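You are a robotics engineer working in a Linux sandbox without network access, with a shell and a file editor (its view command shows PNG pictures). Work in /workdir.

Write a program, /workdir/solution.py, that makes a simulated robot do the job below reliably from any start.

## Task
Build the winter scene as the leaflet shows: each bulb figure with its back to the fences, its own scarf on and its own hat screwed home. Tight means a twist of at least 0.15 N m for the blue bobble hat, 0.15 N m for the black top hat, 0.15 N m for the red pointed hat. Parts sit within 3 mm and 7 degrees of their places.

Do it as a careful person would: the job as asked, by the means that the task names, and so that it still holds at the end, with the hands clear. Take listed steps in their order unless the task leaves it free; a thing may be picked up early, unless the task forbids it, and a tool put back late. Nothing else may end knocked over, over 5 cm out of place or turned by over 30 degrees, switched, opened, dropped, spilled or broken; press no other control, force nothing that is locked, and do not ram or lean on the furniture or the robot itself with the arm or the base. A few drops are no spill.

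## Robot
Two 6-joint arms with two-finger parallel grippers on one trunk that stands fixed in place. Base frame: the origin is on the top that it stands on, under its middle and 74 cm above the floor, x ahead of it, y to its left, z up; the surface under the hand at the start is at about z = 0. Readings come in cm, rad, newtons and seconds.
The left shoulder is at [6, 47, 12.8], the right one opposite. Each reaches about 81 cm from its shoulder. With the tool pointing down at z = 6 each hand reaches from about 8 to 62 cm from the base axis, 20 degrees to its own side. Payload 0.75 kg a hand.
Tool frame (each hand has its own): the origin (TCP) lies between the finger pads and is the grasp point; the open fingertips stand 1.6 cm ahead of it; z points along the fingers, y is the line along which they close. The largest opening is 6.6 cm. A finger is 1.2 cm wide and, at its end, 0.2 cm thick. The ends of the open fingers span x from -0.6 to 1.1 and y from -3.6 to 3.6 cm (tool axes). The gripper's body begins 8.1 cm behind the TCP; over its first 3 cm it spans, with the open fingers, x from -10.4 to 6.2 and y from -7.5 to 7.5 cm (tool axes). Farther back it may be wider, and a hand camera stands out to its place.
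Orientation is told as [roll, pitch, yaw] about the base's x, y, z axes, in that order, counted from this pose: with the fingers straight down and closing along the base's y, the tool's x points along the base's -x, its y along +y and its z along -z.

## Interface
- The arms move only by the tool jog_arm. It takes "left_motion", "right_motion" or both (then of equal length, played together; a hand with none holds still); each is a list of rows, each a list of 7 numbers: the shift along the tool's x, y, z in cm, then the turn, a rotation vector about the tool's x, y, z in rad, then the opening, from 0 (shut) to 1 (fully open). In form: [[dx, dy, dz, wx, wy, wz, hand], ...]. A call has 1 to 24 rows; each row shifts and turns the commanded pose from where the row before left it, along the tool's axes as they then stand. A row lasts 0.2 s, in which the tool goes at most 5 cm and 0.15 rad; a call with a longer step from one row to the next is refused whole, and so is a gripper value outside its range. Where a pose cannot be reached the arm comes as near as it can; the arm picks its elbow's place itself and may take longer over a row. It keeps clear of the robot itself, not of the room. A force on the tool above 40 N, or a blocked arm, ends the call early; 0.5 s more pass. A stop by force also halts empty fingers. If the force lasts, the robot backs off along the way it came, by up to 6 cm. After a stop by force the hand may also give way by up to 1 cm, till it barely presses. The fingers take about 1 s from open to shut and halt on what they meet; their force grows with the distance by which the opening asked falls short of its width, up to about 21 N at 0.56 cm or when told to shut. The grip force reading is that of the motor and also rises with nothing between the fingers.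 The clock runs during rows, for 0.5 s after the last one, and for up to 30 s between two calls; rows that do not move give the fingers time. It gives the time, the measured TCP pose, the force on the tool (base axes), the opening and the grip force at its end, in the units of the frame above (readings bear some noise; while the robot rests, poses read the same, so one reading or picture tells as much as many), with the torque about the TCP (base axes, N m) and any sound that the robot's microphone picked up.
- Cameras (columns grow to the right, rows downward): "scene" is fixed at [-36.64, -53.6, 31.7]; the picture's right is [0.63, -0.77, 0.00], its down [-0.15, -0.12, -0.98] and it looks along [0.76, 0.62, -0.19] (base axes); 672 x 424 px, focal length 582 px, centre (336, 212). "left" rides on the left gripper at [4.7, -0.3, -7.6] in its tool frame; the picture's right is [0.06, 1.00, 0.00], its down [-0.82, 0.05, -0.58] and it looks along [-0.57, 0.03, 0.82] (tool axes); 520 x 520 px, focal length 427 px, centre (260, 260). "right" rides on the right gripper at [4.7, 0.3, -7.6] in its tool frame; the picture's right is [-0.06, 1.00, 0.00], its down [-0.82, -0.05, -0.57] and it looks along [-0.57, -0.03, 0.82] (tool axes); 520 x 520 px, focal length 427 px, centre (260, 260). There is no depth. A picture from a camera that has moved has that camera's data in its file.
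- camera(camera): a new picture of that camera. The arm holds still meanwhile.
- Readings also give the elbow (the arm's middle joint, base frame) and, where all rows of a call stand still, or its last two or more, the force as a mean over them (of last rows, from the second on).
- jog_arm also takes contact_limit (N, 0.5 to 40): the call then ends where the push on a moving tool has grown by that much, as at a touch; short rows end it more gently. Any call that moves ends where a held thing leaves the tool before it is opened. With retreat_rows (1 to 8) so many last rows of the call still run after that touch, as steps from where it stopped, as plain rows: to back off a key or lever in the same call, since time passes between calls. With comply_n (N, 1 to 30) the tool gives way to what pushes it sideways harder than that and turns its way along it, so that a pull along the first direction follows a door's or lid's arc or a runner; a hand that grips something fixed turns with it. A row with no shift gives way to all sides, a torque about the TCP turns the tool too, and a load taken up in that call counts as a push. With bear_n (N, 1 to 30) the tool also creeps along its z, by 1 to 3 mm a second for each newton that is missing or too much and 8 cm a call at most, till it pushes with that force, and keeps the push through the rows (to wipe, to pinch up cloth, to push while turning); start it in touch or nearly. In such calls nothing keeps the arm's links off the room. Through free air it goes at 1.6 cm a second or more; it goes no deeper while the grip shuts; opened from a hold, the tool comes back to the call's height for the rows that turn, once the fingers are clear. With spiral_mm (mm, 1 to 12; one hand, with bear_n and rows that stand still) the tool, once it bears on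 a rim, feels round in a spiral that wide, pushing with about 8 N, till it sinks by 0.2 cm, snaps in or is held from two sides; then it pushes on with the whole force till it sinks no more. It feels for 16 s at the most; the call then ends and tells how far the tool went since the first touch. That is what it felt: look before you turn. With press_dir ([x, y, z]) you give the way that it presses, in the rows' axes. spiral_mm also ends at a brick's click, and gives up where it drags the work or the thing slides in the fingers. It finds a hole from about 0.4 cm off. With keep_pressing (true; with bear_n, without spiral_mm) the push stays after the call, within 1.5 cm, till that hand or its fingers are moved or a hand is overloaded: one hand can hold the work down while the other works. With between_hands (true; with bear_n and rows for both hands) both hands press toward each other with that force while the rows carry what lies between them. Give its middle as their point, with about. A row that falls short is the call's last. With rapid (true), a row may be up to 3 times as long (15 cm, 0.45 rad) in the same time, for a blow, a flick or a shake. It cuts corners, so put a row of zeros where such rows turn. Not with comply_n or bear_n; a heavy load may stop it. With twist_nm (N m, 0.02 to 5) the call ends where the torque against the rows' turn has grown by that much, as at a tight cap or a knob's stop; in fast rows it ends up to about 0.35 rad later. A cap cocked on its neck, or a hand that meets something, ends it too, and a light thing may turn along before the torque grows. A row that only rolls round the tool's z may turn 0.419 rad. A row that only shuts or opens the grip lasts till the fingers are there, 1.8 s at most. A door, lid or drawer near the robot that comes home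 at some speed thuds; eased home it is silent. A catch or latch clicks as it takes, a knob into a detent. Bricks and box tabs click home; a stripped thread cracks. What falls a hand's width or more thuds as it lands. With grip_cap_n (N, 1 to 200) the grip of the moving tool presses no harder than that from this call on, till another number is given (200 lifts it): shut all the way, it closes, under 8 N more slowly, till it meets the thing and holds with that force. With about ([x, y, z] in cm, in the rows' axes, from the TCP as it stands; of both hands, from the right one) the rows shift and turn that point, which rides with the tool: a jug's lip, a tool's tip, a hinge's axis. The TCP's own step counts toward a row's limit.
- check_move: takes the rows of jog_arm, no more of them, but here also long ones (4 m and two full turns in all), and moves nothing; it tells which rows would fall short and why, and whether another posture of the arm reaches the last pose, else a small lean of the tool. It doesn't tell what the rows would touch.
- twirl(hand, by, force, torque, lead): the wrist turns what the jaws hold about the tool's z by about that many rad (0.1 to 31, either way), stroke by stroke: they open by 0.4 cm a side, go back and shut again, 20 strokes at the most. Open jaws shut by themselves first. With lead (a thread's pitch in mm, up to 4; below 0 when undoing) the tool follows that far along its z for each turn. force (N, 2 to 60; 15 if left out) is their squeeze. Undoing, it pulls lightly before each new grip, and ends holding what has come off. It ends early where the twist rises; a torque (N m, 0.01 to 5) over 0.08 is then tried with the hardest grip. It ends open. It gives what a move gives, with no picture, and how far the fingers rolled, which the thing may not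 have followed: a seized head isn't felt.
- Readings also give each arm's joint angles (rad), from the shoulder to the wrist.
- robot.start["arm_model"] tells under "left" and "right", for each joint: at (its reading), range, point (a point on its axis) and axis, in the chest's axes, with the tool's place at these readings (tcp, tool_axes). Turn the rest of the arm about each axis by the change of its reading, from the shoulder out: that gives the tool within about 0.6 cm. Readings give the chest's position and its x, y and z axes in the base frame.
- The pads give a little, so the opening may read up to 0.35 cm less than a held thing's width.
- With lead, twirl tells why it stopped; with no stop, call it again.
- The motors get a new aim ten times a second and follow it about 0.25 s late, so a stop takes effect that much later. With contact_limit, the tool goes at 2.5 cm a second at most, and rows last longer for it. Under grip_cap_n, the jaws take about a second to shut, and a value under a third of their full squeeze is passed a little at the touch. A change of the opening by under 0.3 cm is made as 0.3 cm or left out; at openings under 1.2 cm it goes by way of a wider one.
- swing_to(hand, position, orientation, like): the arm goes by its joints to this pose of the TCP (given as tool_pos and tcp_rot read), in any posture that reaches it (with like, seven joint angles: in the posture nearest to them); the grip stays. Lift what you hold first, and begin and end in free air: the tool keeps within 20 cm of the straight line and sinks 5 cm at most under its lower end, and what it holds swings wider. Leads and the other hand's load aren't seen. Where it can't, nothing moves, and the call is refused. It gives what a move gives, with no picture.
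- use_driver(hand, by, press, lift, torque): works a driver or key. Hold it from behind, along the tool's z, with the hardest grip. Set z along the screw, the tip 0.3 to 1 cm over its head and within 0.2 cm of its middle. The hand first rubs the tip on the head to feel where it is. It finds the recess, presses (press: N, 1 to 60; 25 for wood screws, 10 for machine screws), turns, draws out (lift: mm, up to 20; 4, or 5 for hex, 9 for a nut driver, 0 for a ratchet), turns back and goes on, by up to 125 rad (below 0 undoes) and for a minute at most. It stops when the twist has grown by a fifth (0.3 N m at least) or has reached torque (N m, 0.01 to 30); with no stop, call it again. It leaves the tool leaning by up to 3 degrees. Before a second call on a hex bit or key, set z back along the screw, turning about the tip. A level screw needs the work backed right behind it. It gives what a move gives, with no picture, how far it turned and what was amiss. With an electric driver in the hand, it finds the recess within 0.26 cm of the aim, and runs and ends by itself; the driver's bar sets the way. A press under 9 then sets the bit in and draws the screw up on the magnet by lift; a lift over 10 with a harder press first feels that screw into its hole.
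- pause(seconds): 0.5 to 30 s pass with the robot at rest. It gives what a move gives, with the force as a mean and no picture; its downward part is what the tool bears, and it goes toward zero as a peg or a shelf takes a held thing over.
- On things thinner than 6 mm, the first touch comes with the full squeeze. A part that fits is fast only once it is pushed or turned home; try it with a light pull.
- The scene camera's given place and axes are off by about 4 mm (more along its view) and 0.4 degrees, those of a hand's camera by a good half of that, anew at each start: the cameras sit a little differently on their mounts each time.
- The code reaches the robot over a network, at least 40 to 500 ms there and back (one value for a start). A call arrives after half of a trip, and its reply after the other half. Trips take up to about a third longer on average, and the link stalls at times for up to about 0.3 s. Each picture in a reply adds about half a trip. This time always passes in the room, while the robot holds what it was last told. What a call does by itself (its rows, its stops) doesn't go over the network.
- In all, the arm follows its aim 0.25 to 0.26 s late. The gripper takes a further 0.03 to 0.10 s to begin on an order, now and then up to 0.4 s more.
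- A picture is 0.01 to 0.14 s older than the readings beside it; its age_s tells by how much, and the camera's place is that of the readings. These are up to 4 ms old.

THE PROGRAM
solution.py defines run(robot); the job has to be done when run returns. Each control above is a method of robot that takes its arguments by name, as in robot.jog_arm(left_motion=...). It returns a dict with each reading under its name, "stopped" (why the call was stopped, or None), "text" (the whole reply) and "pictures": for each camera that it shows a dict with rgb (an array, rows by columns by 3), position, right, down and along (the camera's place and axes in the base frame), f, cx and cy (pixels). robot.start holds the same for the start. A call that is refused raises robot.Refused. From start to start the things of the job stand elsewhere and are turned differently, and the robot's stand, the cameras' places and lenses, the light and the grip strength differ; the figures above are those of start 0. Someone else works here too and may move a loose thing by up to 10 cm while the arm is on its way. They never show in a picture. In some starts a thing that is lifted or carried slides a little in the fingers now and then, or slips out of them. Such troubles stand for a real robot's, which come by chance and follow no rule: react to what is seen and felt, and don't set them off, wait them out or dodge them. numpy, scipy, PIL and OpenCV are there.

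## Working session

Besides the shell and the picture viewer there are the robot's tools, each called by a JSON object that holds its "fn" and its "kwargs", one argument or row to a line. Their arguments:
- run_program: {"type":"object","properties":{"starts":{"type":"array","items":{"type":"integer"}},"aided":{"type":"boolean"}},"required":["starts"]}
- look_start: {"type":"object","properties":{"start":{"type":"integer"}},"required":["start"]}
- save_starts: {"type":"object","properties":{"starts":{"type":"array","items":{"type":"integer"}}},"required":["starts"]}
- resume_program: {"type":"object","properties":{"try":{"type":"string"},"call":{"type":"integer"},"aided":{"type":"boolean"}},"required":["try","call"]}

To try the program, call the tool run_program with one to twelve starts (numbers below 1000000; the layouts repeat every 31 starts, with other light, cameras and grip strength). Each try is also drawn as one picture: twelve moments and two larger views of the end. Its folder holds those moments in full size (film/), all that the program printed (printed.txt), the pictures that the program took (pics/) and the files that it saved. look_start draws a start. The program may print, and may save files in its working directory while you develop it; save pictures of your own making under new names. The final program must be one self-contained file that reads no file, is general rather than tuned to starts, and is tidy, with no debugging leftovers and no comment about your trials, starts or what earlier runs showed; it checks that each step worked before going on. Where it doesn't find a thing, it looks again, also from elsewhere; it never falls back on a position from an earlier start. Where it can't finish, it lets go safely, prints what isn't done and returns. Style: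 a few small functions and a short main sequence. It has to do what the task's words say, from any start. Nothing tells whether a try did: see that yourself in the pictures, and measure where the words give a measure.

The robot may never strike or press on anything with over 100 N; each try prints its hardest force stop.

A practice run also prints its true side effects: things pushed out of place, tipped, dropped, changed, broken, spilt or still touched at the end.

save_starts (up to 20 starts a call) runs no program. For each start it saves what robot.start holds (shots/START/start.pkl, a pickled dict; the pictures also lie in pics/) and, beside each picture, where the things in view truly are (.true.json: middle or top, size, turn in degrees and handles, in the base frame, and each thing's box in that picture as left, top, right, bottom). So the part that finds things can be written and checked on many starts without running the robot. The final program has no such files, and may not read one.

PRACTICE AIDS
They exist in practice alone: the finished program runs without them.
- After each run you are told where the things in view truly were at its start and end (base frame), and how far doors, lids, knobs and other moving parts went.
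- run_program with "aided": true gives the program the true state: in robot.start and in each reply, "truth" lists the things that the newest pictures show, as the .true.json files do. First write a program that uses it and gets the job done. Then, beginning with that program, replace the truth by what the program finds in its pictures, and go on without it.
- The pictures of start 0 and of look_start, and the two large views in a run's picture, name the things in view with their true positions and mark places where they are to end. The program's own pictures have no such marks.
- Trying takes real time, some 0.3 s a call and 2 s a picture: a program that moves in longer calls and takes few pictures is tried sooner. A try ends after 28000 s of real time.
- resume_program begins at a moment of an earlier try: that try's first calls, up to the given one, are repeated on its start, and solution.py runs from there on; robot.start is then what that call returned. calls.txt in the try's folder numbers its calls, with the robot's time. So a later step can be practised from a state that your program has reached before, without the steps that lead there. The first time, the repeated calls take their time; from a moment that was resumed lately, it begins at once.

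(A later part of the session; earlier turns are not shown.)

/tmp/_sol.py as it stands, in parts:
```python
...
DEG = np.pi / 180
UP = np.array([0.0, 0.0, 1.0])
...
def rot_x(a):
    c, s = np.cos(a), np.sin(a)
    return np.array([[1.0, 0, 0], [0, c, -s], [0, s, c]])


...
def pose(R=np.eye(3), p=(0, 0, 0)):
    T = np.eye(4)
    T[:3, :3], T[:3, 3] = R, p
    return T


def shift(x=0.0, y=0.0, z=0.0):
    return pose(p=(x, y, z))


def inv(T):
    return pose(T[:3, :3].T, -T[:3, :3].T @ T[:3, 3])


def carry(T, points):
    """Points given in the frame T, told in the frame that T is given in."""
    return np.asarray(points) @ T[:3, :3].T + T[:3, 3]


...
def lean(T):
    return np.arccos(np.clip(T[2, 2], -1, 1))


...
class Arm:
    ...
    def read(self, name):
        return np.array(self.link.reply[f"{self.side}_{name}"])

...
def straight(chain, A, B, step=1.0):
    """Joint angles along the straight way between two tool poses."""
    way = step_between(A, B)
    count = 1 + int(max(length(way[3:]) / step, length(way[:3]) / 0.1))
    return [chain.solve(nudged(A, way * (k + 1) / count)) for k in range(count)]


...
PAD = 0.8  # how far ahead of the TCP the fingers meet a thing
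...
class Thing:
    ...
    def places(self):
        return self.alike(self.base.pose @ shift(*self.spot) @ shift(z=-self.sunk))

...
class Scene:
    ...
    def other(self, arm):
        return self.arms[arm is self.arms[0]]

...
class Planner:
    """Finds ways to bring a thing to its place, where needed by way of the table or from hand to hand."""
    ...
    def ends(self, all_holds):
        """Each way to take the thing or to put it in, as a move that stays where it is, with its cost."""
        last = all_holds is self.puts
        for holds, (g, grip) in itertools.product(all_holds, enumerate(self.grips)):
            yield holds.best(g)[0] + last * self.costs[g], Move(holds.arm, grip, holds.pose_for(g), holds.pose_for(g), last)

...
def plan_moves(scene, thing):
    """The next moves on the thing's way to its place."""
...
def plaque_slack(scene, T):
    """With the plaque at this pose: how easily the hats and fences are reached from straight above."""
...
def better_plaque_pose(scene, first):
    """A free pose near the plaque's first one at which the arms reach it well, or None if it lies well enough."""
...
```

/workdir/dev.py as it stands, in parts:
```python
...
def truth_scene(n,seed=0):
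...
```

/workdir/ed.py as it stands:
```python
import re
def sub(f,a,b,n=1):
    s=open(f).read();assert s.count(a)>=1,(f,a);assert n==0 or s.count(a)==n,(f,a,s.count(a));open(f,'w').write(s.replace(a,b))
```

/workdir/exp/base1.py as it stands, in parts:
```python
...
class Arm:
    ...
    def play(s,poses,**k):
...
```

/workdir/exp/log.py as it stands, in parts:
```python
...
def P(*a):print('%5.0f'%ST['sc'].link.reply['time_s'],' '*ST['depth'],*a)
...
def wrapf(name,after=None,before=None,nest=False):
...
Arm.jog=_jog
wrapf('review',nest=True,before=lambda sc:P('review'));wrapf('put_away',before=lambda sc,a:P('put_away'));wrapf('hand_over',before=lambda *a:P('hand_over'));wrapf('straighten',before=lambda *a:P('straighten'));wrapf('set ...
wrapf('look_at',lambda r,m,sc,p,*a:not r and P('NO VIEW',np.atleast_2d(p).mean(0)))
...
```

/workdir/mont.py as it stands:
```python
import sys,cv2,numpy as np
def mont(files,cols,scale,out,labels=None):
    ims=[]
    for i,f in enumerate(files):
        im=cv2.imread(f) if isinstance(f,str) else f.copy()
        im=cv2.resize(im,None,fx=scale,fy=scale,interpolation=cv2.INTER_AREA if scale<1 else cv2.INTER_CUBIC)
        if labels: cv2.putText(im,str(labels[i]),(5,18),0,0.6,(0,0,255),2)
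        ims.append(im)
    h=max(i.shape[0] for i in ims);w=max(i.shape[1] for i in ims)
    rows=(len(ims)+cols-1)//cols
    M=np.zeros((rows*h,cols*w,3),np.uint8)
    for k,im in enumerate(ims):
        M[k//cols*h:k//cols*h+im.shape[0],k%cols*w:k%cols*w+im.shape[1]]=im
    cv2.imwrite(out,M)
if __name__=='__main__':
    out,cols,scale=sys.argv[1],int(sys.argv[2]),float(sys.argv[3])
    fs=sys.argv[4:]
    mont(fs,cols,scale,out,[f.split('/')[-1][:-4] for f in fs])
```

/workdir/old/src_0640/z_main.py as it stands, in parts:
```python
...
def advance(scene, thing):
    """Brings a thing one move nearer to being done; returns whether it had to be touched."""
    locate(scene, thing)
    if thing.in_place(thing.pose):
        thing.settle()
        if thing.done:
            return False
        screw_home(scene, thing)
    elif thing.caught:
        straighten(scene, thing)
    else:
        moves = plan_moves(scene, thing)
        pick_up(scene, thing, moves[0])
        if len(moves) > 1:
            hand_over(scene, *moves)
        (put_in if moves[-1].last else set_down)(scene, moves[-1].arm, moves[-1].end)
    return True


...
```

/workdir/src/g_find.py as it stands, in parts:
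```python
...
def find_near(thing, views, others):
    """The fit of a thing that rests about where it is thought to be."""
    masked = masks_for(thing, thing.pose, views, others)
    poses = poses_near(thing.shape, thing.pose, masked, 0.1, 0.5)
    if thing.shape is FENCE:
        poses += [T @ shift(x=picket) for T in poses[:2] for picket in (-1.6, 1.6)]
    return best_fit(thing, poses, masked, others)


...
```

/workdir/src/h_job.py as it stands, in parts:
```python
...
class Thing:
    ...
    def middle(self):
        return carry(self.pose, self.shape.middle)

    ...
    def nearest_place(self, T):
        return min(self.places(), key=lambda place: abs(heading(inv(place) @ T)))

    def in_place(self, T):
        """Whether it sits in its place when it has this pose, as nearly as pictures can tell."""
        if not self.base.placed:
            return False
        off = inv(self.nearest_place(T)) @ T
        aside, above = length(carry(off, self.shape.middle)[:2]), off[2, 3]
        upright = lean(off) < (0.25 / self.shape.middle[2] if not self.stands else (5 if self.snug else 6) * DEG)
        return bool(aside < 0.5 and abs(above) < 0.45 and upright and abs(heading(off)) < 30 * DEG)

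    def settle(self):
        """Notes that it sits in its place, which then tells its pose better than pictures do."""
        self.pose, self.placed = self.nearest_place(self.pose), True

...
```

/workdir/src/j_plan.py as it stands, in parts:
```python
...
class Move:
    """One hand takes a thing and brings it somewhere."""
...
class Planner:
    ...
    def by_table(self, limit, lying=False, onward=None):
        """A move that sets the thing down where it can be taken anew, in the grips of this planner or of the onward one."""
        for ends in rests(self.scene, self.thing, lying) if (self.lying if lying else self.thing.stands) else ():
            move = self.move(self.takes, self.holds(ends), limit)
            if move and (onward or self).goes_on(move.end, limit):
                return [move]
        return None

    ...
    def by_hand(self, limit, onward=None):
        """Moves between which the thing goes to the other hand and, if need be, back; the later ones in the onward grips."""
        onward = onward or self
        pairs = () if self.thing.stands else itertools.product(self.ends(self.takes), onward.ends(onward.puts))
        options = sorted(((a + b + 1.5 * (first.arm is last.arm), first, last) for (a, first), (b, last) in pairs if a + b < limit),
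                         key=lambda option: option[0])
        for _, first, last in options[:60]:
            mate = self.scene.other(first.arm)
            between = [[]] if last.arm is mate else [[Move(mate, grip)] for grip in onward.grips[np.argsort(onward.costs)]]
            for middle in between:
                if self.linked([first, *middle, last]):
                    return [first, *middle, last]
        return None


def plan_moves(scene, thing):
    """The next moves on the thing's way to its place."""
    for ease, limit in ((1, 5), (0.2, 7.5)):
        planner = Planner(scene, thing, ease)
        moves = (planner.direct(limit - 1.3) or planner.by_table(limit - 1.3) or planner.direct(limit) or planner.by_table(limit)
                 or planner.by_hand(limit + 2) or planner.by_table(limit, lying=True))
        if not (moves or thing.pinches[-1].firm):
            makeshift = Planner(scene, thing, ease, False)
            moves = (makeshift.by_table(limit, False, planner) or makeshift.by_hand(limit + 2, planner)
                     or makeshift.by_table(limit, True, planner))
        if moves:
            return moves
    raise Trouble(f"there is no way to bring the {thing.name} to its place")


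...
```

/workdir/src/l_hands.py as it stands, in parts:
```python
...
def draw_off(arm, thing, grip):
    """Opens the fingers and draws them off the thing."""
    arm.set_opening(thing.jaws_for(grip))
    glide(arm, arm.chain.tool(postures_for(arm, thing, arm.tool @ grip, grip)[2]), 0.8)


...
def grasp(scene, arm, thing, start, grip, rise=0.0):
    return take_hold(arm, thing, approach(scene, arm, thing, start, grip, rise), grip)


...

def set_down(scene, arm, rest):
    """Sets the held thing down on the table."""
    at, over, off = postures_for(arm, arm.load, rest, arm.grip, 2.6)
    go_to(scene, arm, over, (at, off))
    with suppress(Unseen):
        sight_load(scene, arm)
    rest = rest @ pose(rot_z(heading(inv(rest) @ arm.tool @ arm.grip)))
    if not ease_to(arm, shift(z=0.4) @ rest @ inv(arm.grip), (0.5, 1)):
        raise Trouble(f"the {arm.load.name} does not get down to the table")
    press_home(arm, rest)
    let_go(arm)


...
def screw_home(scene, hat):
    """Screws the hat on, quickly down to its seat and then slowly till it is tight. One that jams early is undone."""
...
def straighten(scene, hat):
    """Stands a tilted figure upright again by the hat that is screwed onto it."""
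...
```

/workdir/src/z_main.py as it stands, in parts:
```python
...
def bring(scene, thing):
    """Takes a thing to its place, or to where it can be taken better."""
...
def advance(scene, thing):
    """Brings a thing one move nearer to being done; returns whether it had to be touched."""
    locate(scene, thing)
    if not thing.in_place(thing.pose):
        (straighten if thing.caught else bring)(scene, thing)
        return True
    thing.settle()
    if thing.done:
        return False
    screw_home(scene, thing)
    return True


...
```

{"fn": "run_program", "kwargs": {
  "starts": [0,84],
  "aided": true
}}

```text
start 0: the program ran to its end; ended at 1436 s after 952 calls; force stops 0; side effects: none; picture: runs/045_start0/film.png
truly, at the start (base frame, cm): pale blue plaque middle [26.8, 6.3, 0.9], turned -8.0 degrees; penguin bulb middle [44.4, 37.1, 6.6], turned -89.0 degrees; yellow scarf ring middle [31.0, -30.3, 2.0], turned 90.0 degrees; snowman bulb middle [44.5, 29.6, 6.6], turned 1.0 degrees; red scarf ring middle [31.0, -14.7, 2.0], turned 90.0 degrees; elf bulb middle [44.3, 44.6, 6.6], turned -89.0 degrees; purple scarf ring middle [31.0, -22.5, 2.0], turned 90.0 degrees; wooden fir tree middle [35.2, 49.6, 4.9], turned 1.0 degrees; craft stick fence middle [28.4, 42.9, 4.0], turned -89.0 degrees; wooden fir tree middle [35.5, 29.0, 5.7], turned 91.0 degrees; craft stick fence middle [28.5, 30.9, 4.0], turned -89.0 degrees; blue bobble hat middle [48.2, -17.1, 3.1], turned -9.0 degrees; black top hat middle [23.2, -10.2, 2.2], turned 83.0 degrees; red pointed hat middle [42.3, -12.0, 2.2], turned 80.0 degrees; figure board middle [37.4, 37.1, 1.2], turned -89.0 degrees; hat board middle [37.0, -22.5, 0.8], turned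 -90.0 degrees
truly, at the end (base frame, cm): pale blue plaque middle [30.4, 7.0, 0.9], turned -8.0 degrees; penguin bulb middle [44.4, 37.1, 6.6], turned -89.0 degrees; yellow scarf ring middle [31.0, -30.3, 2.0], turned 90.0 degrees; snowman bulb middle [44.5, 29.6, 6.6], turned 1.0 degrees; red scarf ring middle [31.0, -14.7, 2.0], turned 90.0 degrees; elf bulb middle [44.3, 44.6, 6.6], turned -89.0 degrees; purple scarf ring middle [31.0, -22.5, 2.0], turned 90.0 degrees; wooden fir tree middle [35.2, 49.6, 4.9], turned 1.0 degrees; craft stick fence middle [26.5, 12.5, 3.9], turned 172.0 degrees; wooden fir tree middle [35.5, 29.0, 5.7], turned 91.0 degrees; craft stick fence middle [28.5, 30.9, 4.0], turned -89.0 degrees; blue bobble hat middle [48.2, -17.1, 3.1], turned -9.0 degrees; black top hat middle [23.2, -10.2, 2.2], turned 83.0 degrees; red pointed hat middle [42.3, -12.0, 2.2], turned 80.0 degrees; yellow t-shirt middle [43.2, -46.9, 3.1], its own corners (two of the hem, then the upper outer ends) [[44.3, -50.1, 0.9], [45.0, -47.5, 0.1], [51.8, -41.1, 0.1], [33.2, -49.6, 0.2]], the middle of its top edge [41.5, -42.5, 0.2], 21% lying open; figure board middle [37.4, 37.1, 1.2], turned -89.0 degrees

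start 84: the program ran to its end; ended at 1284 s after 902 calls; force stops 0; side effects: none; picture: runs/045_start84/film.png
truly, at the start (base frame, cm): pale blue plaque middle [26.6, 6.9, 0.9], turned -36.0 degrees; penguin bulb middle [49.4, 38.6, 6.6], turned 157.0 degrees; yellow scarf ring middle [31.0, -30.3, 2.0], turned 90.0 degrees; snowman bulb middle [46.8, 15.6, 2.6], turned -162.0 degrees; red scarf ring middle [31.0, -14.7, 2.0], turned 90.0 degrees; elf bulb middle [40.3, 49.0, 6.6], turned 100.0 degrees; purple scarf ring middle [31.0, -22.5, 2.0], turned 90.0 degrees; wooden fir tree middle [37.2, 37.0, 5.7], turned -85.0 degrees; craft stick fence middle [28.5, 45.6, 4.0], turned -91.0 degrees; wooden fir tree middle [35.4, 31.5, 5.7], turned 89.0 degrees; craft stick fence middle [28.4, 33.6, 4.0], turned -91.0 degrees; blue bobble hat middle [48.1, -16.0, 3.1], turned 76.0 degrees; black top hat middle [48.7, -30.2, 2.5], turned -46.0 degrees; red pointed hat middle [38.5, -14.1, 2.2], turned -167.0 degrees; hat board middle [37.0, -22.5, 0.8], turned -90.0 degrees; figure board middle [37.5, 39.5, 1.2], turned -91.0 degrees
truly, at the end (base frame, cm): pale blue plaque middle [29.3, 7.5, 0.9], turned -36.0 degrees; penguin bulb middle [49.3, 38.7, 6.6], turned 157.0 degrees; yellow scarf ring middle [31.0, -30.3, 2.0], turned 90.0 degrees; snowman bulb middle [46.8, 15.6, 2.6], turned -162.0 degrees; red scarf ring middle [31.0, -14.7, 2.0], turned 90.0 degrees; elf bulb middle [40.2, 49.0, 6.6], turned 100.0 degrees; purple scarf ring middle [31.0, -22.5, 2.0], turned 90.0 degrees; wooden fir tree middle [37.2, 37.0, 5.7], turned -84.0 degrees; craft stick fence middle [28.5, 14.2, 3.9], turned 144.0 degrees; wooden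 fir tree middle [35.4, 31.5, 5.7], turned 90.0 degrees; craft stick fence middle [28.4, 33.5, 4.0], turned -90.0 degrees; blue bobble hat middle [48.1, -16.0, 3.1], turned 76.0 degrees; black top hat middle [48.7, -30.2, 2.5], turned -46.0 degrees; red pointed hat middle [38.5, -14.1, 2.2], turned -167.0 degrees; yellow t-shirt middle [43.2, -46.9, 3.1], its own corners (two of the hem, then the upper outer ends) [[44.3, -50.1, 0.9], [45.0, -47.5, 0.1], [51.8, -41.1, 0.1], [33.2, -49.6, 0.2]], the middle of its top edge [41.5, -42.5, 0.2], 21% lying open; figure board middle [37.4, 39.5, 1.2], turned -90.0 degrees
```

```bash
cd /workdir && grep -h "RES\|Error\|Stopped" runs/045_*/out.txt; grep -h REL runs/045_start0/out.txt | head -8 | sed 's/  */ /g'
```

```text
 1426  RES 0 [0, 4, 0, 0, 0, 0, 0, 0, 0, 0, 0, 0, 4, 0, 0, 0]
 1426  RES 1 [4, 0, 0, 0, 0, 4, 0, 0, 0, 0, 0, 0, 0, 0, 0, 0]
 1426  RES 2 [3, 0, 0, 0, 5, 3, 0, 0, 1, 0, 1, 0, 0, 1, 0, 4]
 1426  RES 3 [0, 0, 2, 0, 0, 0, 0, 0, 0, 0, 0, 0, 0, 5, 0, 0]
 1274  RES 0 [0, 0, 3, 7, 0, 0, 0, 0, 0, 0, 0, 0, 0, 0, 0, 0]
 1274  RES 1 [0, 3, 0, 0, 0, 0, 0, 0, 0, 0, 0, 0, 0, 2, 3, 0]
 1274  RES 2 [5, 4, 0, 0, 0, 0, 5, 0, 0, 0, 0, 0, 0, 7, 0, 0]
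 1274  RES 3 [0, 0, 5, 0, 0, 0, 0, 0, 0, 3, 0, 0, 0, 0, 0, 0]
 532 REL 0 d[-0.22 0.05 -0.18] t0.5 y-0.7 f13 21.3 21.3 0.72 0.0 0
 546 REL 1 d[ 0.44 -0.33 0.36] t1.1 y0.1 f5 21.1 3.8 0.80 1.1 4
 559 REL 2 d[ 0.18 -0.23 0.08] t0.4 y0.0 f3 21.0 2.6 0.84 1.0 3
 574 REL 3 d[-0.14 0.08 -0.34] t0.1 y0.7 f7 21.1 2.1 0.80 1.0 0
 585 REL 0 d[-0.03 -0.28 0.13] t0.6 y-0.4 f9 21.2 21.2 0.74 0.0 4
 600 REL 1 d[ 0.32 -0.36 0.15] t0.9 y-0.5 f4 21.4 3.9 0.80 1.0 0
 612 REL 2 d[ 0.09 -0.28 -0.11] t0.9 y-0.2 f10 20.9 2.3 0.80 1.0 0
 627 REL 3 d[-0.13 -0.15 0. ] t0.4 y0.2 f10 20.6 2.8 0.80 1.6 0
```

```bash
cd /workdir && cat > _e.py <<'E'
from ed import sub
sub('src/h_job.py','''    def in_place(self, T):
        """Whether it sits in its place when it has this pose, as nearly as pictures can tell."""''','''    def in_place(self, T, play=0.0):
        """Whether it sits in its place when it has this pose, as nearly as pictures can tell; it may lean more by the play."""''')
sub('src/h_job.py','''        upright = lean(off) < (0.25 / self.shape.middle[2] if not self.stands else (5 if self.snug else 6) * DEG)
        return bool(aside < 0.5 and''','''        upright = lean(off) < (2.8 if not self.stands else 5 if self.snug else 6) * DEG + play
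        return bool(aside < 0.5 + 2 * play and''')
sub('src/l_hands.py','''def set_down(scene''','''def set_upright(scene, thing):
    """Rights a part that leans in its holes, by shutting the fingers on it as though it stood straight."""
    move = plan_moves(scene, thing)[-1]
    grasp(scene, move.arm, thing, thing.nearest_place(thing.pose) @ inv(thing.nearest_place(move.end)) @ move.end, move.grip)
    thing.pose = move.end
    draw_off(move.arm, thing, move.grip)


def set_down(scene''')
sub('src/l_hands.py','thing.nearest_place(thing.pose) @ inv(thing.nearest_place(move.end)) @ move.end','move.end')
sub('src/z_main.py','''    if not thing.in_place(thing.pose):
        (straighten if thing.caught else bring)(scene, thing)
        return True
    thing.settle()
    if thing.done:
        return False
    screw_home(scene, thing)
    return True
''','''    if thing.in_place(thing.pose):
        thing.settle()
        if thing.done:
            return False
        screw_home(scene, thing)
    elif thing.caught:
        straighten(scene, thing)
    elif not thing.stands and thing.tries % 4 and thing.in_place(thing.pose, 7 * DEG):
        set_upright(scene, thing)
    else:
        bring(scene, thing)
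    return True
''')
sub('src/g_find.py','''        poses += [T @ shift(x=picket) for T in poses[:2] for picket in (-1.6, 1.6)]
''','''        poses += [T @ slip for T in poses[:2] for slip in (shift(x=-1.6), shift(x=1.6), pose(rot_x(np.pi), (0, 0, 7.4)))]
''')
sub('exp/log.py',"wrapf('set_down',","wrapf('set_upright',before=lambda *a:P('set_upright'));wrapf('set_down',")
E
python _e.py; (python _p1.py "range(0,16)" > /tmp/p1a.txt &  python _p1.py "range(16,31)" > /tmp/p1b.txt; wait); cat /tmp/p1a.txt /tmp/p1b.txt | cut -c1-330
```

```text
0 plaque 0.03>0.12 by [3.7 1.5] 0 | pointed hat r70 5s
1 plaque 0.01>0.10 by [3.8 1.3] 0 | pointed hat r70 6s
2 plaque -0.00>0.09 by [ 3.9 -1.2] 0 | pointed hat r70 5s
3 plaque 0.00>0.11 by [3.7 1.6] 0 | pointed hat r100>L[19. -4.  2.] r60 6s
4 elf l90>[56. 46.  0.] l0 | pointed hat r70 6s
5 pointed hat r70 4s
6 plaque -0.20>0.13 by [-1.7 -1.1] 0 | pointed hat r70 5s
7 bobble hat r50 | pointed hat r80 5s
8 plaque 0.08>0.12 by [ 1.8 -0.4] 0 | pointed hat r60 5s
9 plaque 0.03>0.12 by [3.8 1.3] 0 5s
10 pointed hat r100>L[19. -4.  2.] r60 6s
11 pointed hat l70 5s
12 yellow scarf r50@-0.0,1.1 | bobble hat r50 | pointed hat r60 | right tree l90@0.0,3.5>[35.  0. 29.] r0 (4s) 8s
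13 pointed hat r60 5s
14 penguin l100>L[58. 37.  4.] (6s) l80>[52. 44.  0.] l0 | elf l80>[52. 46.  0.] l0 | yellow scarf r50@-0.0,1.1 | top hat r50 | pointed hat r70 11s
15 pointed hat r70 4s
16 pointed hat r70 | left fence FAIL(3s) | left fence FAIL(3s) 15s
17 pointed hat r70 5s
18 purple scarf l50@-0.0,1.1 | pointed hat FAIL(2s) | pointed hat FAIL(2s) 8s
19 yellow scarf r0@0.0,1.1>[18. -8.  0.] l20@0.0,1.1 | bobble hat r50 | pointed hat r70 6s
20 plaque 0.06>0.12 by [2.5 0.7] 0 | pointed hat r100>L[18. -4.  2.] r60 6s
21 pointed hat l70 5s
22 plaque 0.07>0.12 by [2.1 0.3] 0 | snowman l120>L[37. 25.  4.] (5s) l70>[39. 21.  0.] l0 | pointed hat r80 10s
23 elf l80>[18.  0.  0.] r10 | pointed hat r60 | right tree l60 6s
24 plaque 0.07>0.12 by [2.4 0.5] 0 | pointed hat r100>L[18. -8.  2.] r60 | left tree l110@0.0,3.5>L[27.  0. 29.] r30 (4s) 9s
25 pointed hat r90 3s
26 pointed hat r80>L[14.  1.  2.] (4s) l70 10s
27 yellow scarf r0@0.0,1.1>[19. -7.  0.] (4s) l10@0.0,1.1 | pointed hat r90 9s
28 plaque 0.05>0.12 by [2.8 1.5] 0 | pointed hat r60 6s
29 pointed hat r60 4s
30 pointed hat r80 | right tree l80 (4s) 7s
```

```bash
cd /workdir && cat > _c.py <<'E'
from dev import *
sc=truth_scene(16);print(plaque_slack(sc,sc.plaque.pose),better_plaque_pose(sc,sc.plaque.pose))
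for step in sc.steps[:3]:
    for th in step:th.pose=th.places()[0]@shift(z=-th.thread);th.placed=True
for th in sc.steps[3]:
  print(th.name,th.middle,th.places()[0][:3,3])
  for ease in(1,.2):
    p=Planner(sc,th,ease)
    for H in(p.takes,p.puts):
        E=sorted(p.ends(H),key=lambda e:e[0])
        for side in 'lr':print(ease,side,sum(c<9 for c,m in E if m.arm.side[0]==side),[('%.1f'%c,round(180-lean(m.grip)/DEG),carry(inv(m.grip),PAD*UP)[0].round(1).item()) for c,m in E if m.arm.side[0]==side and c<20][:5])
E
python _c.py; grep "plan\|slack" runs/040_start47/out.txt | tail -6; grep slack runs/040_start47/out.txt runs/043_start16/out.txt
```

```text
0.10590101804165641 None
left fence [28.5 34.9  4. ] [36.26 -5.23  0.7 ]
1 l 66 [('0.0', 0, -3.1), ('0.0', 0, 3.1), ('0.0', 0, -1.4), ('0.0', 0, 1.4), ('0.0', 10, -1.4)]
1 r 0 []
1 l 0 []
1 r 10 [('0.7', 0, 0.0), ('1.1', 0, -1.4), ('1.5', 0, 1.4), ('1.6', 10, -1.4), ('1.7', 0, -3.1)]
0.2 l 68 [('0.0', 0, -3.1), ('0.0', 0, 3.1), ('0.0', 0, -1.4), ('0.0', 0, 1.4), ('0.0', 10, -1.4)]
0.2 r 0 []
0.2 l 0 []
0.2 r 21 [('0.7', 0, 0.0), ('1.1', 0, -1.4), ('1.4', 10, -0.0), ('1.4', 10, 0.0), ('1.5', 0, 1.4)]
right fence [28.2 22.9  4. ] [ 28.38 -10.35   0.7 ]
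1 l 58 [('0.0', 0, 0.0), ('0.0', 0, -1.4), ('0.0', 0, 1.4), ('0.0', 0, -3.1), ('0.0', 0, 3.1)]
1 r 7 [('0.8', 50, -3.1), ('0.8', 50, -1.4), ('0.9', 40, -3.1), ('1.3', 50, -0.0), ('1.7', 60, 0.0)]
1 l 0 []
1 r 12 [('0.7', 0, 0.0), ('1.2', 0, -1.4), ('1.5', 0, 1.4), ('1.5', 10, -1.4), ('1.8', 0, -3.1)]
0.2 l 60 [('0.0', 0, 0.0), ('0.0', 0, -1.4), ('0.0', 0, 1.4), ('0.0', 0, -3.1), ('0.0', 0, 3.1)]
0.2 r 9 [('0.8', 50, -3.1), ('0.8', 50, -1.4), ('0.9', 40, -3.1), ('1.3', 50, -0.0), ('1.7', 60, 0.0)]
0.2 l 0 []
0.2 r 25 [('0.7', 0, 0.0), ('1.2', 0, -1.4), ('1.4', 10, 0.0), ('1.5', 0, 1.4), ('1.5', 10, -0.0)]
 1910   plan right p60 @[0.  0.  1.6] in
 2147   plan left p50 @[-3.1  0.   5. ] [35.  0. 29.] right p0 @[1.4 0.  5. ] in
 2304   plan right p0 @[0.  0.  5.2] in
 2451   plan right p40 @[-3.1  0.   4.9] in
 2582   plan left p20 @[0.  0.  7.7] in
 2694   plan left p50 @[-0.   0.   3.4] [35.  0. 29.] right p20 @[-0.   0.   7.7] in
runs/040_start47/out.txt:  212  slack 0.070 ('-> 0.120', 'd[-1.  2.  0.] t0.0 y-0.0')
runs/040_start47/out.txt:  268  slack 0.122 False
runs/043_start16/out.txt:  274  slack 0.068 ('-> 0.121', 'd[-1.5  2.   0. ] t0.0 y0.0')
runs/043_start16/out.txt:  328  slack 0.131 False
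```

```bash
cd /workdir && cat > _e.py <<'E'
from ed import sub
s=open('src/j_plan.py').read()
a=s.index('        options = sorted(((a + b + 1.5');b=s.index('\n\n\ndef plan_moves')
s=s[:a]+'''        options = sorted(((a + b, first, last) for (a, first), (b, last) in pairs if a + b < limit), key=lambda option: option[0])
        across = [[first, last] for _, first, last in options if first.arm is not last.arm]
        there_and_back = ([first, Move(self.scene.other(first.arm), grip), last]
                          for _, first, last in options if first.arm is last.arm for grip in onward.grips[np.argsort(onward.costs)])
        return next(filter(self.linked, [*across, *itertools.islice(there_and_back, 1500)]), None)'''+s[b:]
open('src/j_plan.py','w').write(s)
E
python _e.py; python _p1.py "[16,12,24,30,23]" | cut -c1-330; for s in 1 2 3 4 5; do python _p1.py "[18]" $s; done
```

```text
16 pointed hat r70 | left fence l60@-3.1,5.0>[35.  0. 29.] r0 | right tree l50@-0.0,3.5>[35.  0. 29.] r20 (4s) 10s
12 yellow scarf r50@-0.0,1.1 | bobble hat r50 | pointed hat r60 | right tree l90@0.0,3.5>[35.  0. 29.] r0 (3s) 7s
24 plaque 0.07>0.12 by [2.4 0.5] 0 | pointed hat r100>L[18. -8.  2.] r60 | left tree l110@0.0,3.5>L[27.  0. 29.] r30 (3s) 9s
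30 pointed hat r80 | right tree l80 (4s) 7s
23 elf l80>[18.  0.  0.] r10 | pointed hat r60 | right tree l60 6s
18 purple scarf l50@-0.0,1.1 | pointed hat FAIL(2s) | pointed hat FAIL(2s) 9s
18 purple scarf l50@-0.0,1.1 | pointed hat FAIL(2s) | pointed hat FAIL(2s) 9s
18 purple scarf l50@-0.0,1.1 | pointed hat FAIL(2s) | pointed hat FAIL(2s) 8s
18 purple scarf l50@-0.0,1.1 | pointed hat r70@-0.4,5.8>[15.  0.  0.] l20 7s
18 purple scarf l50@-0.0,1.1 | pointed hat FAIL(2s) | pointed hat FAIL(2s) 9s
```

```bash
cd /workdir && ./build.sh src/z_main.py exp/log.py && wc -l solution.py src/*.py && cat build.sh rep.sh
```

```text
2430 solution.py
  2430 solution.py
   181 src/a_geom.py
   187 src/b_shapes.py
    99 src/c_models.py
   151 src/d_arm.py
   268 src/e_view.py
   167 src/f_move.py
   230 src/g_find.py
   187 src/h_job.py
   246 src/j_plan.py
   200 src/k_see.py
   261 src/l_hands.py
   100 src/z_main.py
  4707 total
#!/bin/bash
# usage: build.sh [dev files...]  -> solution.py
cd /workdir; cat src/[a-y]_*.py "$@" > solution.py; python3 -c "import ast;ast.parse(open('solution.py').read())"; wc -l solution.py
#!/bin/bash
for d in runs/$1_start*; do echo "--- $d blocked:$(grep -c BLOCKED $d/out.txt)"; grep -E 'Trying|Stopped|VERDICT|!!|NOT HOME|NO VIEW|straighten|Not done|Traceback|Error' $d/out.txt | grep -v "MOVED pale" | uniq | cut -c1-${2:-200} | head -${3:-12}; done
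```

```bash
cd /workdir && cat src/z_main.py src/l_hands.py
```

```text
# ---------------------------------------------------------------- main sequence

def persist(action, *arguments):
    """Does something, and up to twice more if it gives trouble, unless a held thing has been lost."""
    for _ in range(2):
        try:
            return action(*arguments)
        except Dropped:
            raise
        except Trouble as trouble:
            print(f"Trying again: {trouble}.")
    return action(*arguments)


def bring(scene, thing):
    """Takes a thing to its place, or to where it can be taken better."""
    moves = plan_moves(scene, thing)
    final = moves[-1]
    spot = inv(thing.base.pose) @ final.end
    pick_up(scene, thing, moves[0])
    for give, take in itertools.pairwise(moves):
        persist(hand_over, scene, give, take)
        park(scene, give.arm)
    if final.last:
        persist(put_in, scene, final.arm, spot)
    else:
        set_down(scene, final.arm, final.end)


def advance(scene, thing):
    """Brings a thing one move nearer to being done; returns whether it had to be touched."""
    locate(scene, thing)
    if thing.in_place(thing.pose):
        thing.settle()
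        if thing.done:
            return False
        screw_home(scene, thing)
    elif thing.caught:
        straighten(scene, thing)
    elif not thing.stands and thing.tries % 4 and thing.in_place(thing.pose, 7 * DEG):
        set_upright(scene, thing)
    else:
        bring(scene, thing)
    return True


def free_hands(scene):
    """Sets down what the hands hold and draws both arms back."""
    for arm in scene.arms:
        with suppress(Trouble):
            if arm.load:
                put_away(scene, arm)
    for arm in scene.arms:
        with suppress(Trouble):
            park(scene, arm)


def next_thing(scene):
    """Of the earliest step that is not finished, the part that has given the least trouble."""
    for step in scene.steps:
        undone = [thing for thing in step if not thing.done]
        if undone:
            return min(undone, key=lambda thing: thing.troubles)
    return None


def build(scene):
    """Works through the leaflet's steps in their order, and looks the work over at the end and after any trouble."""
    touched = False
    while touched or next_thing(scene):
        thing = next_thing(scene)
        if not thing:
            persist(review, scene)
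            touched = False
        elif thing.troubles > 5 or thing.tries > 14:
            return
        else:
            thing.tries += 1
            try:
                touched |= advance(scene, thing)
            except Trouble as trouble:
                print(f"Trying again: {trouble}.")
                thing.troubles += 1
                free_hands(scene)
                persist(review, scene)


def run(robot):
    scene = Scene(robot)
    try:
        persist(survey, scene)
        shift_plaque(scene)
        build(scene)
    except (Trouble, robot.Refused) as trouble:
        print(f"Stopped: {trouble}.")
    free_hands(scene)
    undone = [thing.name for thing in scene.things if not thing.done]
    print("Not done: " + ", ".join(undone) + "." if undone else "The winter scene is built.")


# ---------------------------------------------------------------- taking and placing

def draw_off(arm, thing, grip):
    """Opens the fingers and draws them off the thing."""
    arm.set_opening(thing.jaws_for(grip))
    glide(arm, arm.chain.tool(postures_for(arm, thing, arm.tool @ grip, grip)[2]), 0.8)


def let_go(arm):
    """Leaves the held thing where it is."""
    arm.relax()
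    thing, arm.load = arm.load, None
    thing.pose, thing.face_seen = arm.tool @ arm.grip, False
    draw_off(arm, thing, arm.grip)


def approach(scene, arm, thing, start, grip, rise=0.0):
    """Brings the open fingers before a thing whose pose counts as start; returns that pose as the hand then sees it."""
    turn = inv(thing.pose) @ start
    *later, off = postures_for(arm, thing, start, grip, rise)
    arm.set_opening(thing.jaws_for(grip))
    go_to(scene, arm, off, later)
    if thing is not scene.plaque:
        last_look(scene, arm, thing)
    return thing.pose @ turn


def take_hold(arm, thing, start, grip, legs=(0.4, 0.7, 1)):
    """Brings the fingers round the thing and shuts them; returns the grip that they then have."""
    T = start @ inv(grip)
    if ease_to(arm, T, legs):
        miss = step_between(arm.tool, T)
        arm.set_opening(0)
        if abs(arm.width - thing.width_in(grip)) < 0.45:
            return nudged(np.eye(4), miss * [0, 1, 0, 1, 0, 1]) @ grip
    draw_off(arm, thing, grip)
    raise Trouble(f"the fingers have missed the {thing.name}")


def grasp(scene, arm, thing, start, grip, rise=0.0):
    return take_hold(arm, thing, approach(scene, arm, thing, start, grip, rise), grip)


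def pick_up(scene, thing, move):
    arm, lift = move.arm, lift_for(thing)
    arm.grip, arm.load = grasp(scene, arm, thing, move.start, move.grip, lift), thing
    glide(arm, shift(z=lift) @ arm.tool, 0.6)


def hand_over(scene, give, take):
    """Passes the held thing from one hand to the other."""
    giver, taker, thing = give.arm, take.arm, give.arm.load
    go_to(scene, giver, giver.chain.solve(give.end @ inv(give.grip)))
    sight_load(scene, giver)
    ease_to(giver, give.end @ inv(giver.grip), (1, 1))
    thing.pose = giver.tool @ giver.grip
    grip = grasp(scene, taker, thing, thing.pose @ inv(give.end) @ take.start, take.grip)
    let_go(giver)
    taker.grip, taker.load = grip, thing
    taker.check_load()


def height_over(arm, place):
    return (arm.tool @ arm.grip)[2, 3] - place[2, 3]


def line_up(arm, goal, within):
    """Lowers the held thing through the air, over and over, until it comes to rest this near the goal.

    Sticky joints land a little differently each time; after a steady descent they go on straight.
    """
    outward = unit((goal[:3, 3] - arm.chain.shoulder) * [1, 1, 0])
    sideways, stick = np.cross(UP, outward), FRICTION_LAG[0] * length(goal[:3, 3] - arm.chain.shoulder)
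    for attempt in range(14):
        here = arm.tool @ arm.grip
        miss, turn = goal[:3, 3] - here[:3, 3], rot_vector(goal[:3, :3] @ here[:3, :3].T)
        askew = length(turn * [1, 1, 1.6]) > 0.9 * DEG + within / 10
        if attempt and length(miss * [1, 1, 0.35]) < within * (1 + attempt / 12) and not askew:
            return
        if askew:
            turned = pose(rot(turn) @ arm.aim[:3, :3], arm.aim[:3, 3] + np.cross(turn, arm.tool[:3, 3] - here[:3, 3]) + UP)
            arm.jog(arm.steps_through([arm.motors.solve(turned)], 1))
        swing = not attempt or askew or abs(miss @ sideways) > 0.6 * within
        miss = miss * (1 if attempt < 2 else 0.7) - (0 if swing else (miss @ sideways) * sideways) - askew * UP
        rows = zip((1.2, 1.5, 1.5, 1.5, 1.25, 1, 0.75, 0.5, 0.25, 0), (0, -2, -2, -0.5, 1, 1, 0, 0, 0, 0))
        if not arm.slide([miss + up * UP + swing * side * stick * sideways for up, side in rows]):
            raise Trouble(f"the {arm.side} arm does not bring the {arm.load.name} over its place")


def sink(arm, depth, slack):
    """Lowers the tool in small steps; returns whether it went down this far without being held up."""
    top = arm.tool[2, 3]
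    for asked in itertools.count(0.2, 0.2):
        arm.slide([-0.1 * UP, -0.2 * UP])
        gone = top - arm.tool[2, 3]
        if gone > depth or asked - gone > slack:
            return gone > depth


def press_home(arm, place):
    """Lowers the held thing till it bears lightly on something; returns whether it has got to the place."""
    sink(arm, height_over(arm, place) + 0.4, 0.5)
    return height_over(arm, place) < (0.75 if arm.load.thread else 0.3)


def enter(arm, place, attempt):
    """Takes the held thing from over its place into the mouth of it; returns whether it has gone in."""
    thing = arm.load
    if not (thing.snug or thing.thread):
        return ease_to(arm, place @ shift(z=thing.depth + 0.3) @ inv(arm.grip), (1,)) and \
            ease_to(arm, place @ shift(z=1.5) @ inv(arm.grip))
    aside = 0.04 * max(attempt - 1, 0) ** 0.5 * rot_z(2.4 * attempt)[:, 0]
    line_up(arm, place @ shift(*aside[:2], thing.depth + 0.3), 0.045 if thing.snug else 0.08)
    return sink(arm, height_over(arm, place) - thing.depth + 0.3, 0.45)


def put_in(scene, arm, spot):
    """Puts the held thing into its place, given in its base's frame; where it is held up, it is raised and measured again."""
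    thing, rise = arm.load, rise_for(arm.load)
    follow_plaque(scene)
    at, over, off = postures_for(arm, thing, thing.base.pose @ spot, arm.grip, rise)
    go_to(scene, arm, over, (at, off))
    for attempt in range(10):
        ease_to(arm, thing.base.pose @ spot @ shift(z=thing.depth + 0.6 * (rise - thing.depth)) @ inv(arm.grip), (1,))
        sight_load(scene, arm, thing.base)
        place = thing.base.pose @ spot
        if enter(arm, place, attempt) and press_home(arm, place):
            let_go(arm)
            thing.pose, thing.caught = place, thing.thread > 0
            return
        way = rise - height_over(arm, place) + 0.5
        arm.slide([UP * height for height in np.linspace(0, way, 5)[1:]])
    raise Trouble(f"the {thing.name} does not go into its place")


def set_upright(scene, thing):
    """Rights a part that leans in its holes, by shutting the fingers on it as though it stood straight."""
    move = plan_moves(scene, thing)[-1]
    grasp(scene, move.arm, thing, move.end, move.grip)
    thing.pose = move.end
    draw_off(move.arm, thing, move.grip)


def set_down(scene, arm, rest):
    """Sets the held thing down on the table."""
    at, over, off = postures_for(arm, arm.load, rest, arm.grip, 2.6)
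    go_to(scene, arm, over, (at, off))
    with suppress(Unseen):
        sight_load(scene, arm)
    rest = rest @ pose(rot_z(heading(inv(rest) @ arm.tool @ arm.grip)))
    if not ease_to(arm, shift(z=0.4) @ rest @ inv(arm.grip), (0.5, 1)):
        raise Trouble(f"the {arm.load.name} does not get down to the table")
    press_home(arm, rest)
    let_go(arm)


def put_away(scene, arm):
    """Sets down what the arm holds wherever there is room for it, or else where it is."""
    thing = arm.load
    thing.pose = arm.tool @ arm.grip
    ways = (Holds(arm, thing, ends, [arm.grip], 2.6, scene.around(thing), 0.2)
            for lying in (not thing.stands, thing.stands) for ends in rests(scene, thing, lying))
    for holds in itertools.islice((holds for holds in ways if holds.best()[0] < np.inf), 3):
        with suppress(Trouble):
            set_down(scene, arm, holds.pose_for(0))
        if not arm.load:
            return
    sink(arm, 30, 0.8)
    let_go(arm)


def shift_plaque(scene):
    """Where the arms reach the plaque badly, slides it a little, pinched at the front of its middle pocket."""
    plaque, first = scene.plaque, scene.plaque.pose
    grips = [plaque.pinches[0].grip(turn, pitch) for turn, pitch in grid((0, 180), (0, -20, 20)) * DEG]
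    for _ in range(3):
        goal = better_plaque_pose(scene, first)
        if goal is None:
            return
        holds = [[Holds(arm, plaque, [T], grips, 0, scene.around(plaque)) for T in (plaque.pose, goal)] for arm in scene.arms]
        cost, arm, grip = min(((here.best(g)[0] + there.best(g)[0], here.arm, grip) for here, there in holds
                               for g, grip in enumerate(grips)), key=lambda option: option[0])
        if cost == np.inf:
            return
        with suppress(Trouble):
            grip = grasp(scene, arm, plaque, plaque.pose, grip)
            for _ in range(2):
                glide(arm, goal @ inv(grip), 0.4, still=1)
                arm.learn()
            arm.forget_aim()
            arm.jog([np.zeros(6)])
            plaque.pose = flattened(arm.tool @ grip)
            draw_off(arm, plaque, grip)
        follow_plaque(scene)


# ---------------------------------------------------------------- screwing

SCREWING, STROKE = Pinch((0, 0, 1.75), 3.35), 1.92
SEATED, TIGHT = 0.09, 0.21  # N m; the fingers would slip round a hat, and lever it aside, at about 0.33


def screwing_hold(scene, hat):
    """The arm and the grip with which the hat is best turned from straight above, through a whole stroke."""
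    options, place = [], shift(*hat.places()[0][:3, 3])
    for arm in scene.arms:
        outward = np.arctan2(*(hat.middle - arm.chain.shoulder)[1::-1])
        grips = [SCREWING.grip(outward + share * STROKE) for share in (0.5, 0.25, 0, -0.25, -0.5)]
        holds = Holds(arm, hat, [place], grips, hat.sunk - hat.thread, scene.around(hat), 0)
        options.append((max(holds.best(g)[0] for g in range(len(grips))), arm, grips[0]))
    cost, arm, grip = min(options, key=lambda option: option[0])
    if cost == np.inf:
        raise Trouble(f"no hand reaches the {hat.name} from above")
    return arm, grip


def stroke(arm, hat, grip, angle, twist):
    """Takes the hat anew, turns it by the angle and lets go; returns whether the twist has ended the stroke early."""
    start = pose(rot_z(-STROKE * (angle < 0)), hat.pose[:3, 3])
    back = step_between(arm.tool, start @ inv(grip))
    arm.jog([back * [0, 0, 0.125, 0, 0, 0]] * 8)
    take_hold(arm, hat, start, grip, (1, 1) if length(back[3:]) < 1 else (0.4, 0.7, 1))
    before, sunk = arm.tool, hat.sunk
    arm.jog([np.array([0, 0, 1, 0, 0, PITCH]) * angle / 24] * 24, twist_nm=twist)
    held_fast = "torque" in (arm.link.reply["stopped"] or "")
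    hat.turned += step_between(before, arm.tool)[2]
    hat.pose = shift(z=sunk - hat.sunk) @ hat.pose
    arm.set_opening(hat.jaws_for(grip))
    return held_fast


def screw_home(scene, hat):
    """Screws the hat on, quickly down to its seat and then slowly till it is tight. One that jams early is undone."""
    arm, grip = screwing_hold(scene, hat)
    approach(scene, arm, hat, shift(*hat.pose[:3, 3]), grip)
    whole, fast = hat.thread / PITCH, False
    while not fast and hat.turned < 2 * whole:
        fast = stroke(arm, hat, grip, STROKE, SEATED) and stroke(arm, hat, grip, 0.45, TIGHT)
    hat.placed, hat.tight = False, fast and hat.turned > 0.8 * whole
    for _ in range(0 if hat.tight else 1 + int(min(hat.turned, whole) / STROKE)):
        stroke(arm, hat, grip, -STROKE, 2 * TIGHT)
    draw_off(arm, hat, grip)
    if not hat.tight:
        hat.turned = 0.0
        raise Trouble(f"the {hat.name} has not taken its thread")


def straighten(scene, hat):
    """Stands a tilted figure upright again by the hat that is screwed onto it."""
    place = shift(*hat.places()[0][:3, 3])
    if length(step_between(place, hat.pose)[3:]) > 3:
        hat.caught, hat.turned, hat.tight = False, 0.0, False
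        raise Trouble(f"the {hat.name} is far from its place")
    arm, grip = screwing_hold(scene, hat)
    grip = grasp(scene, arm, hat, hat.pose @ pose(rot_z(-heading(hat.pose))), grip)
    ease_to(arm, shift(z=-0.2) @ place @ inv(grip))
    arm.relax()
    hat.pose = arm.tool @ grip
    draw_off(arm, hat, grip)
```

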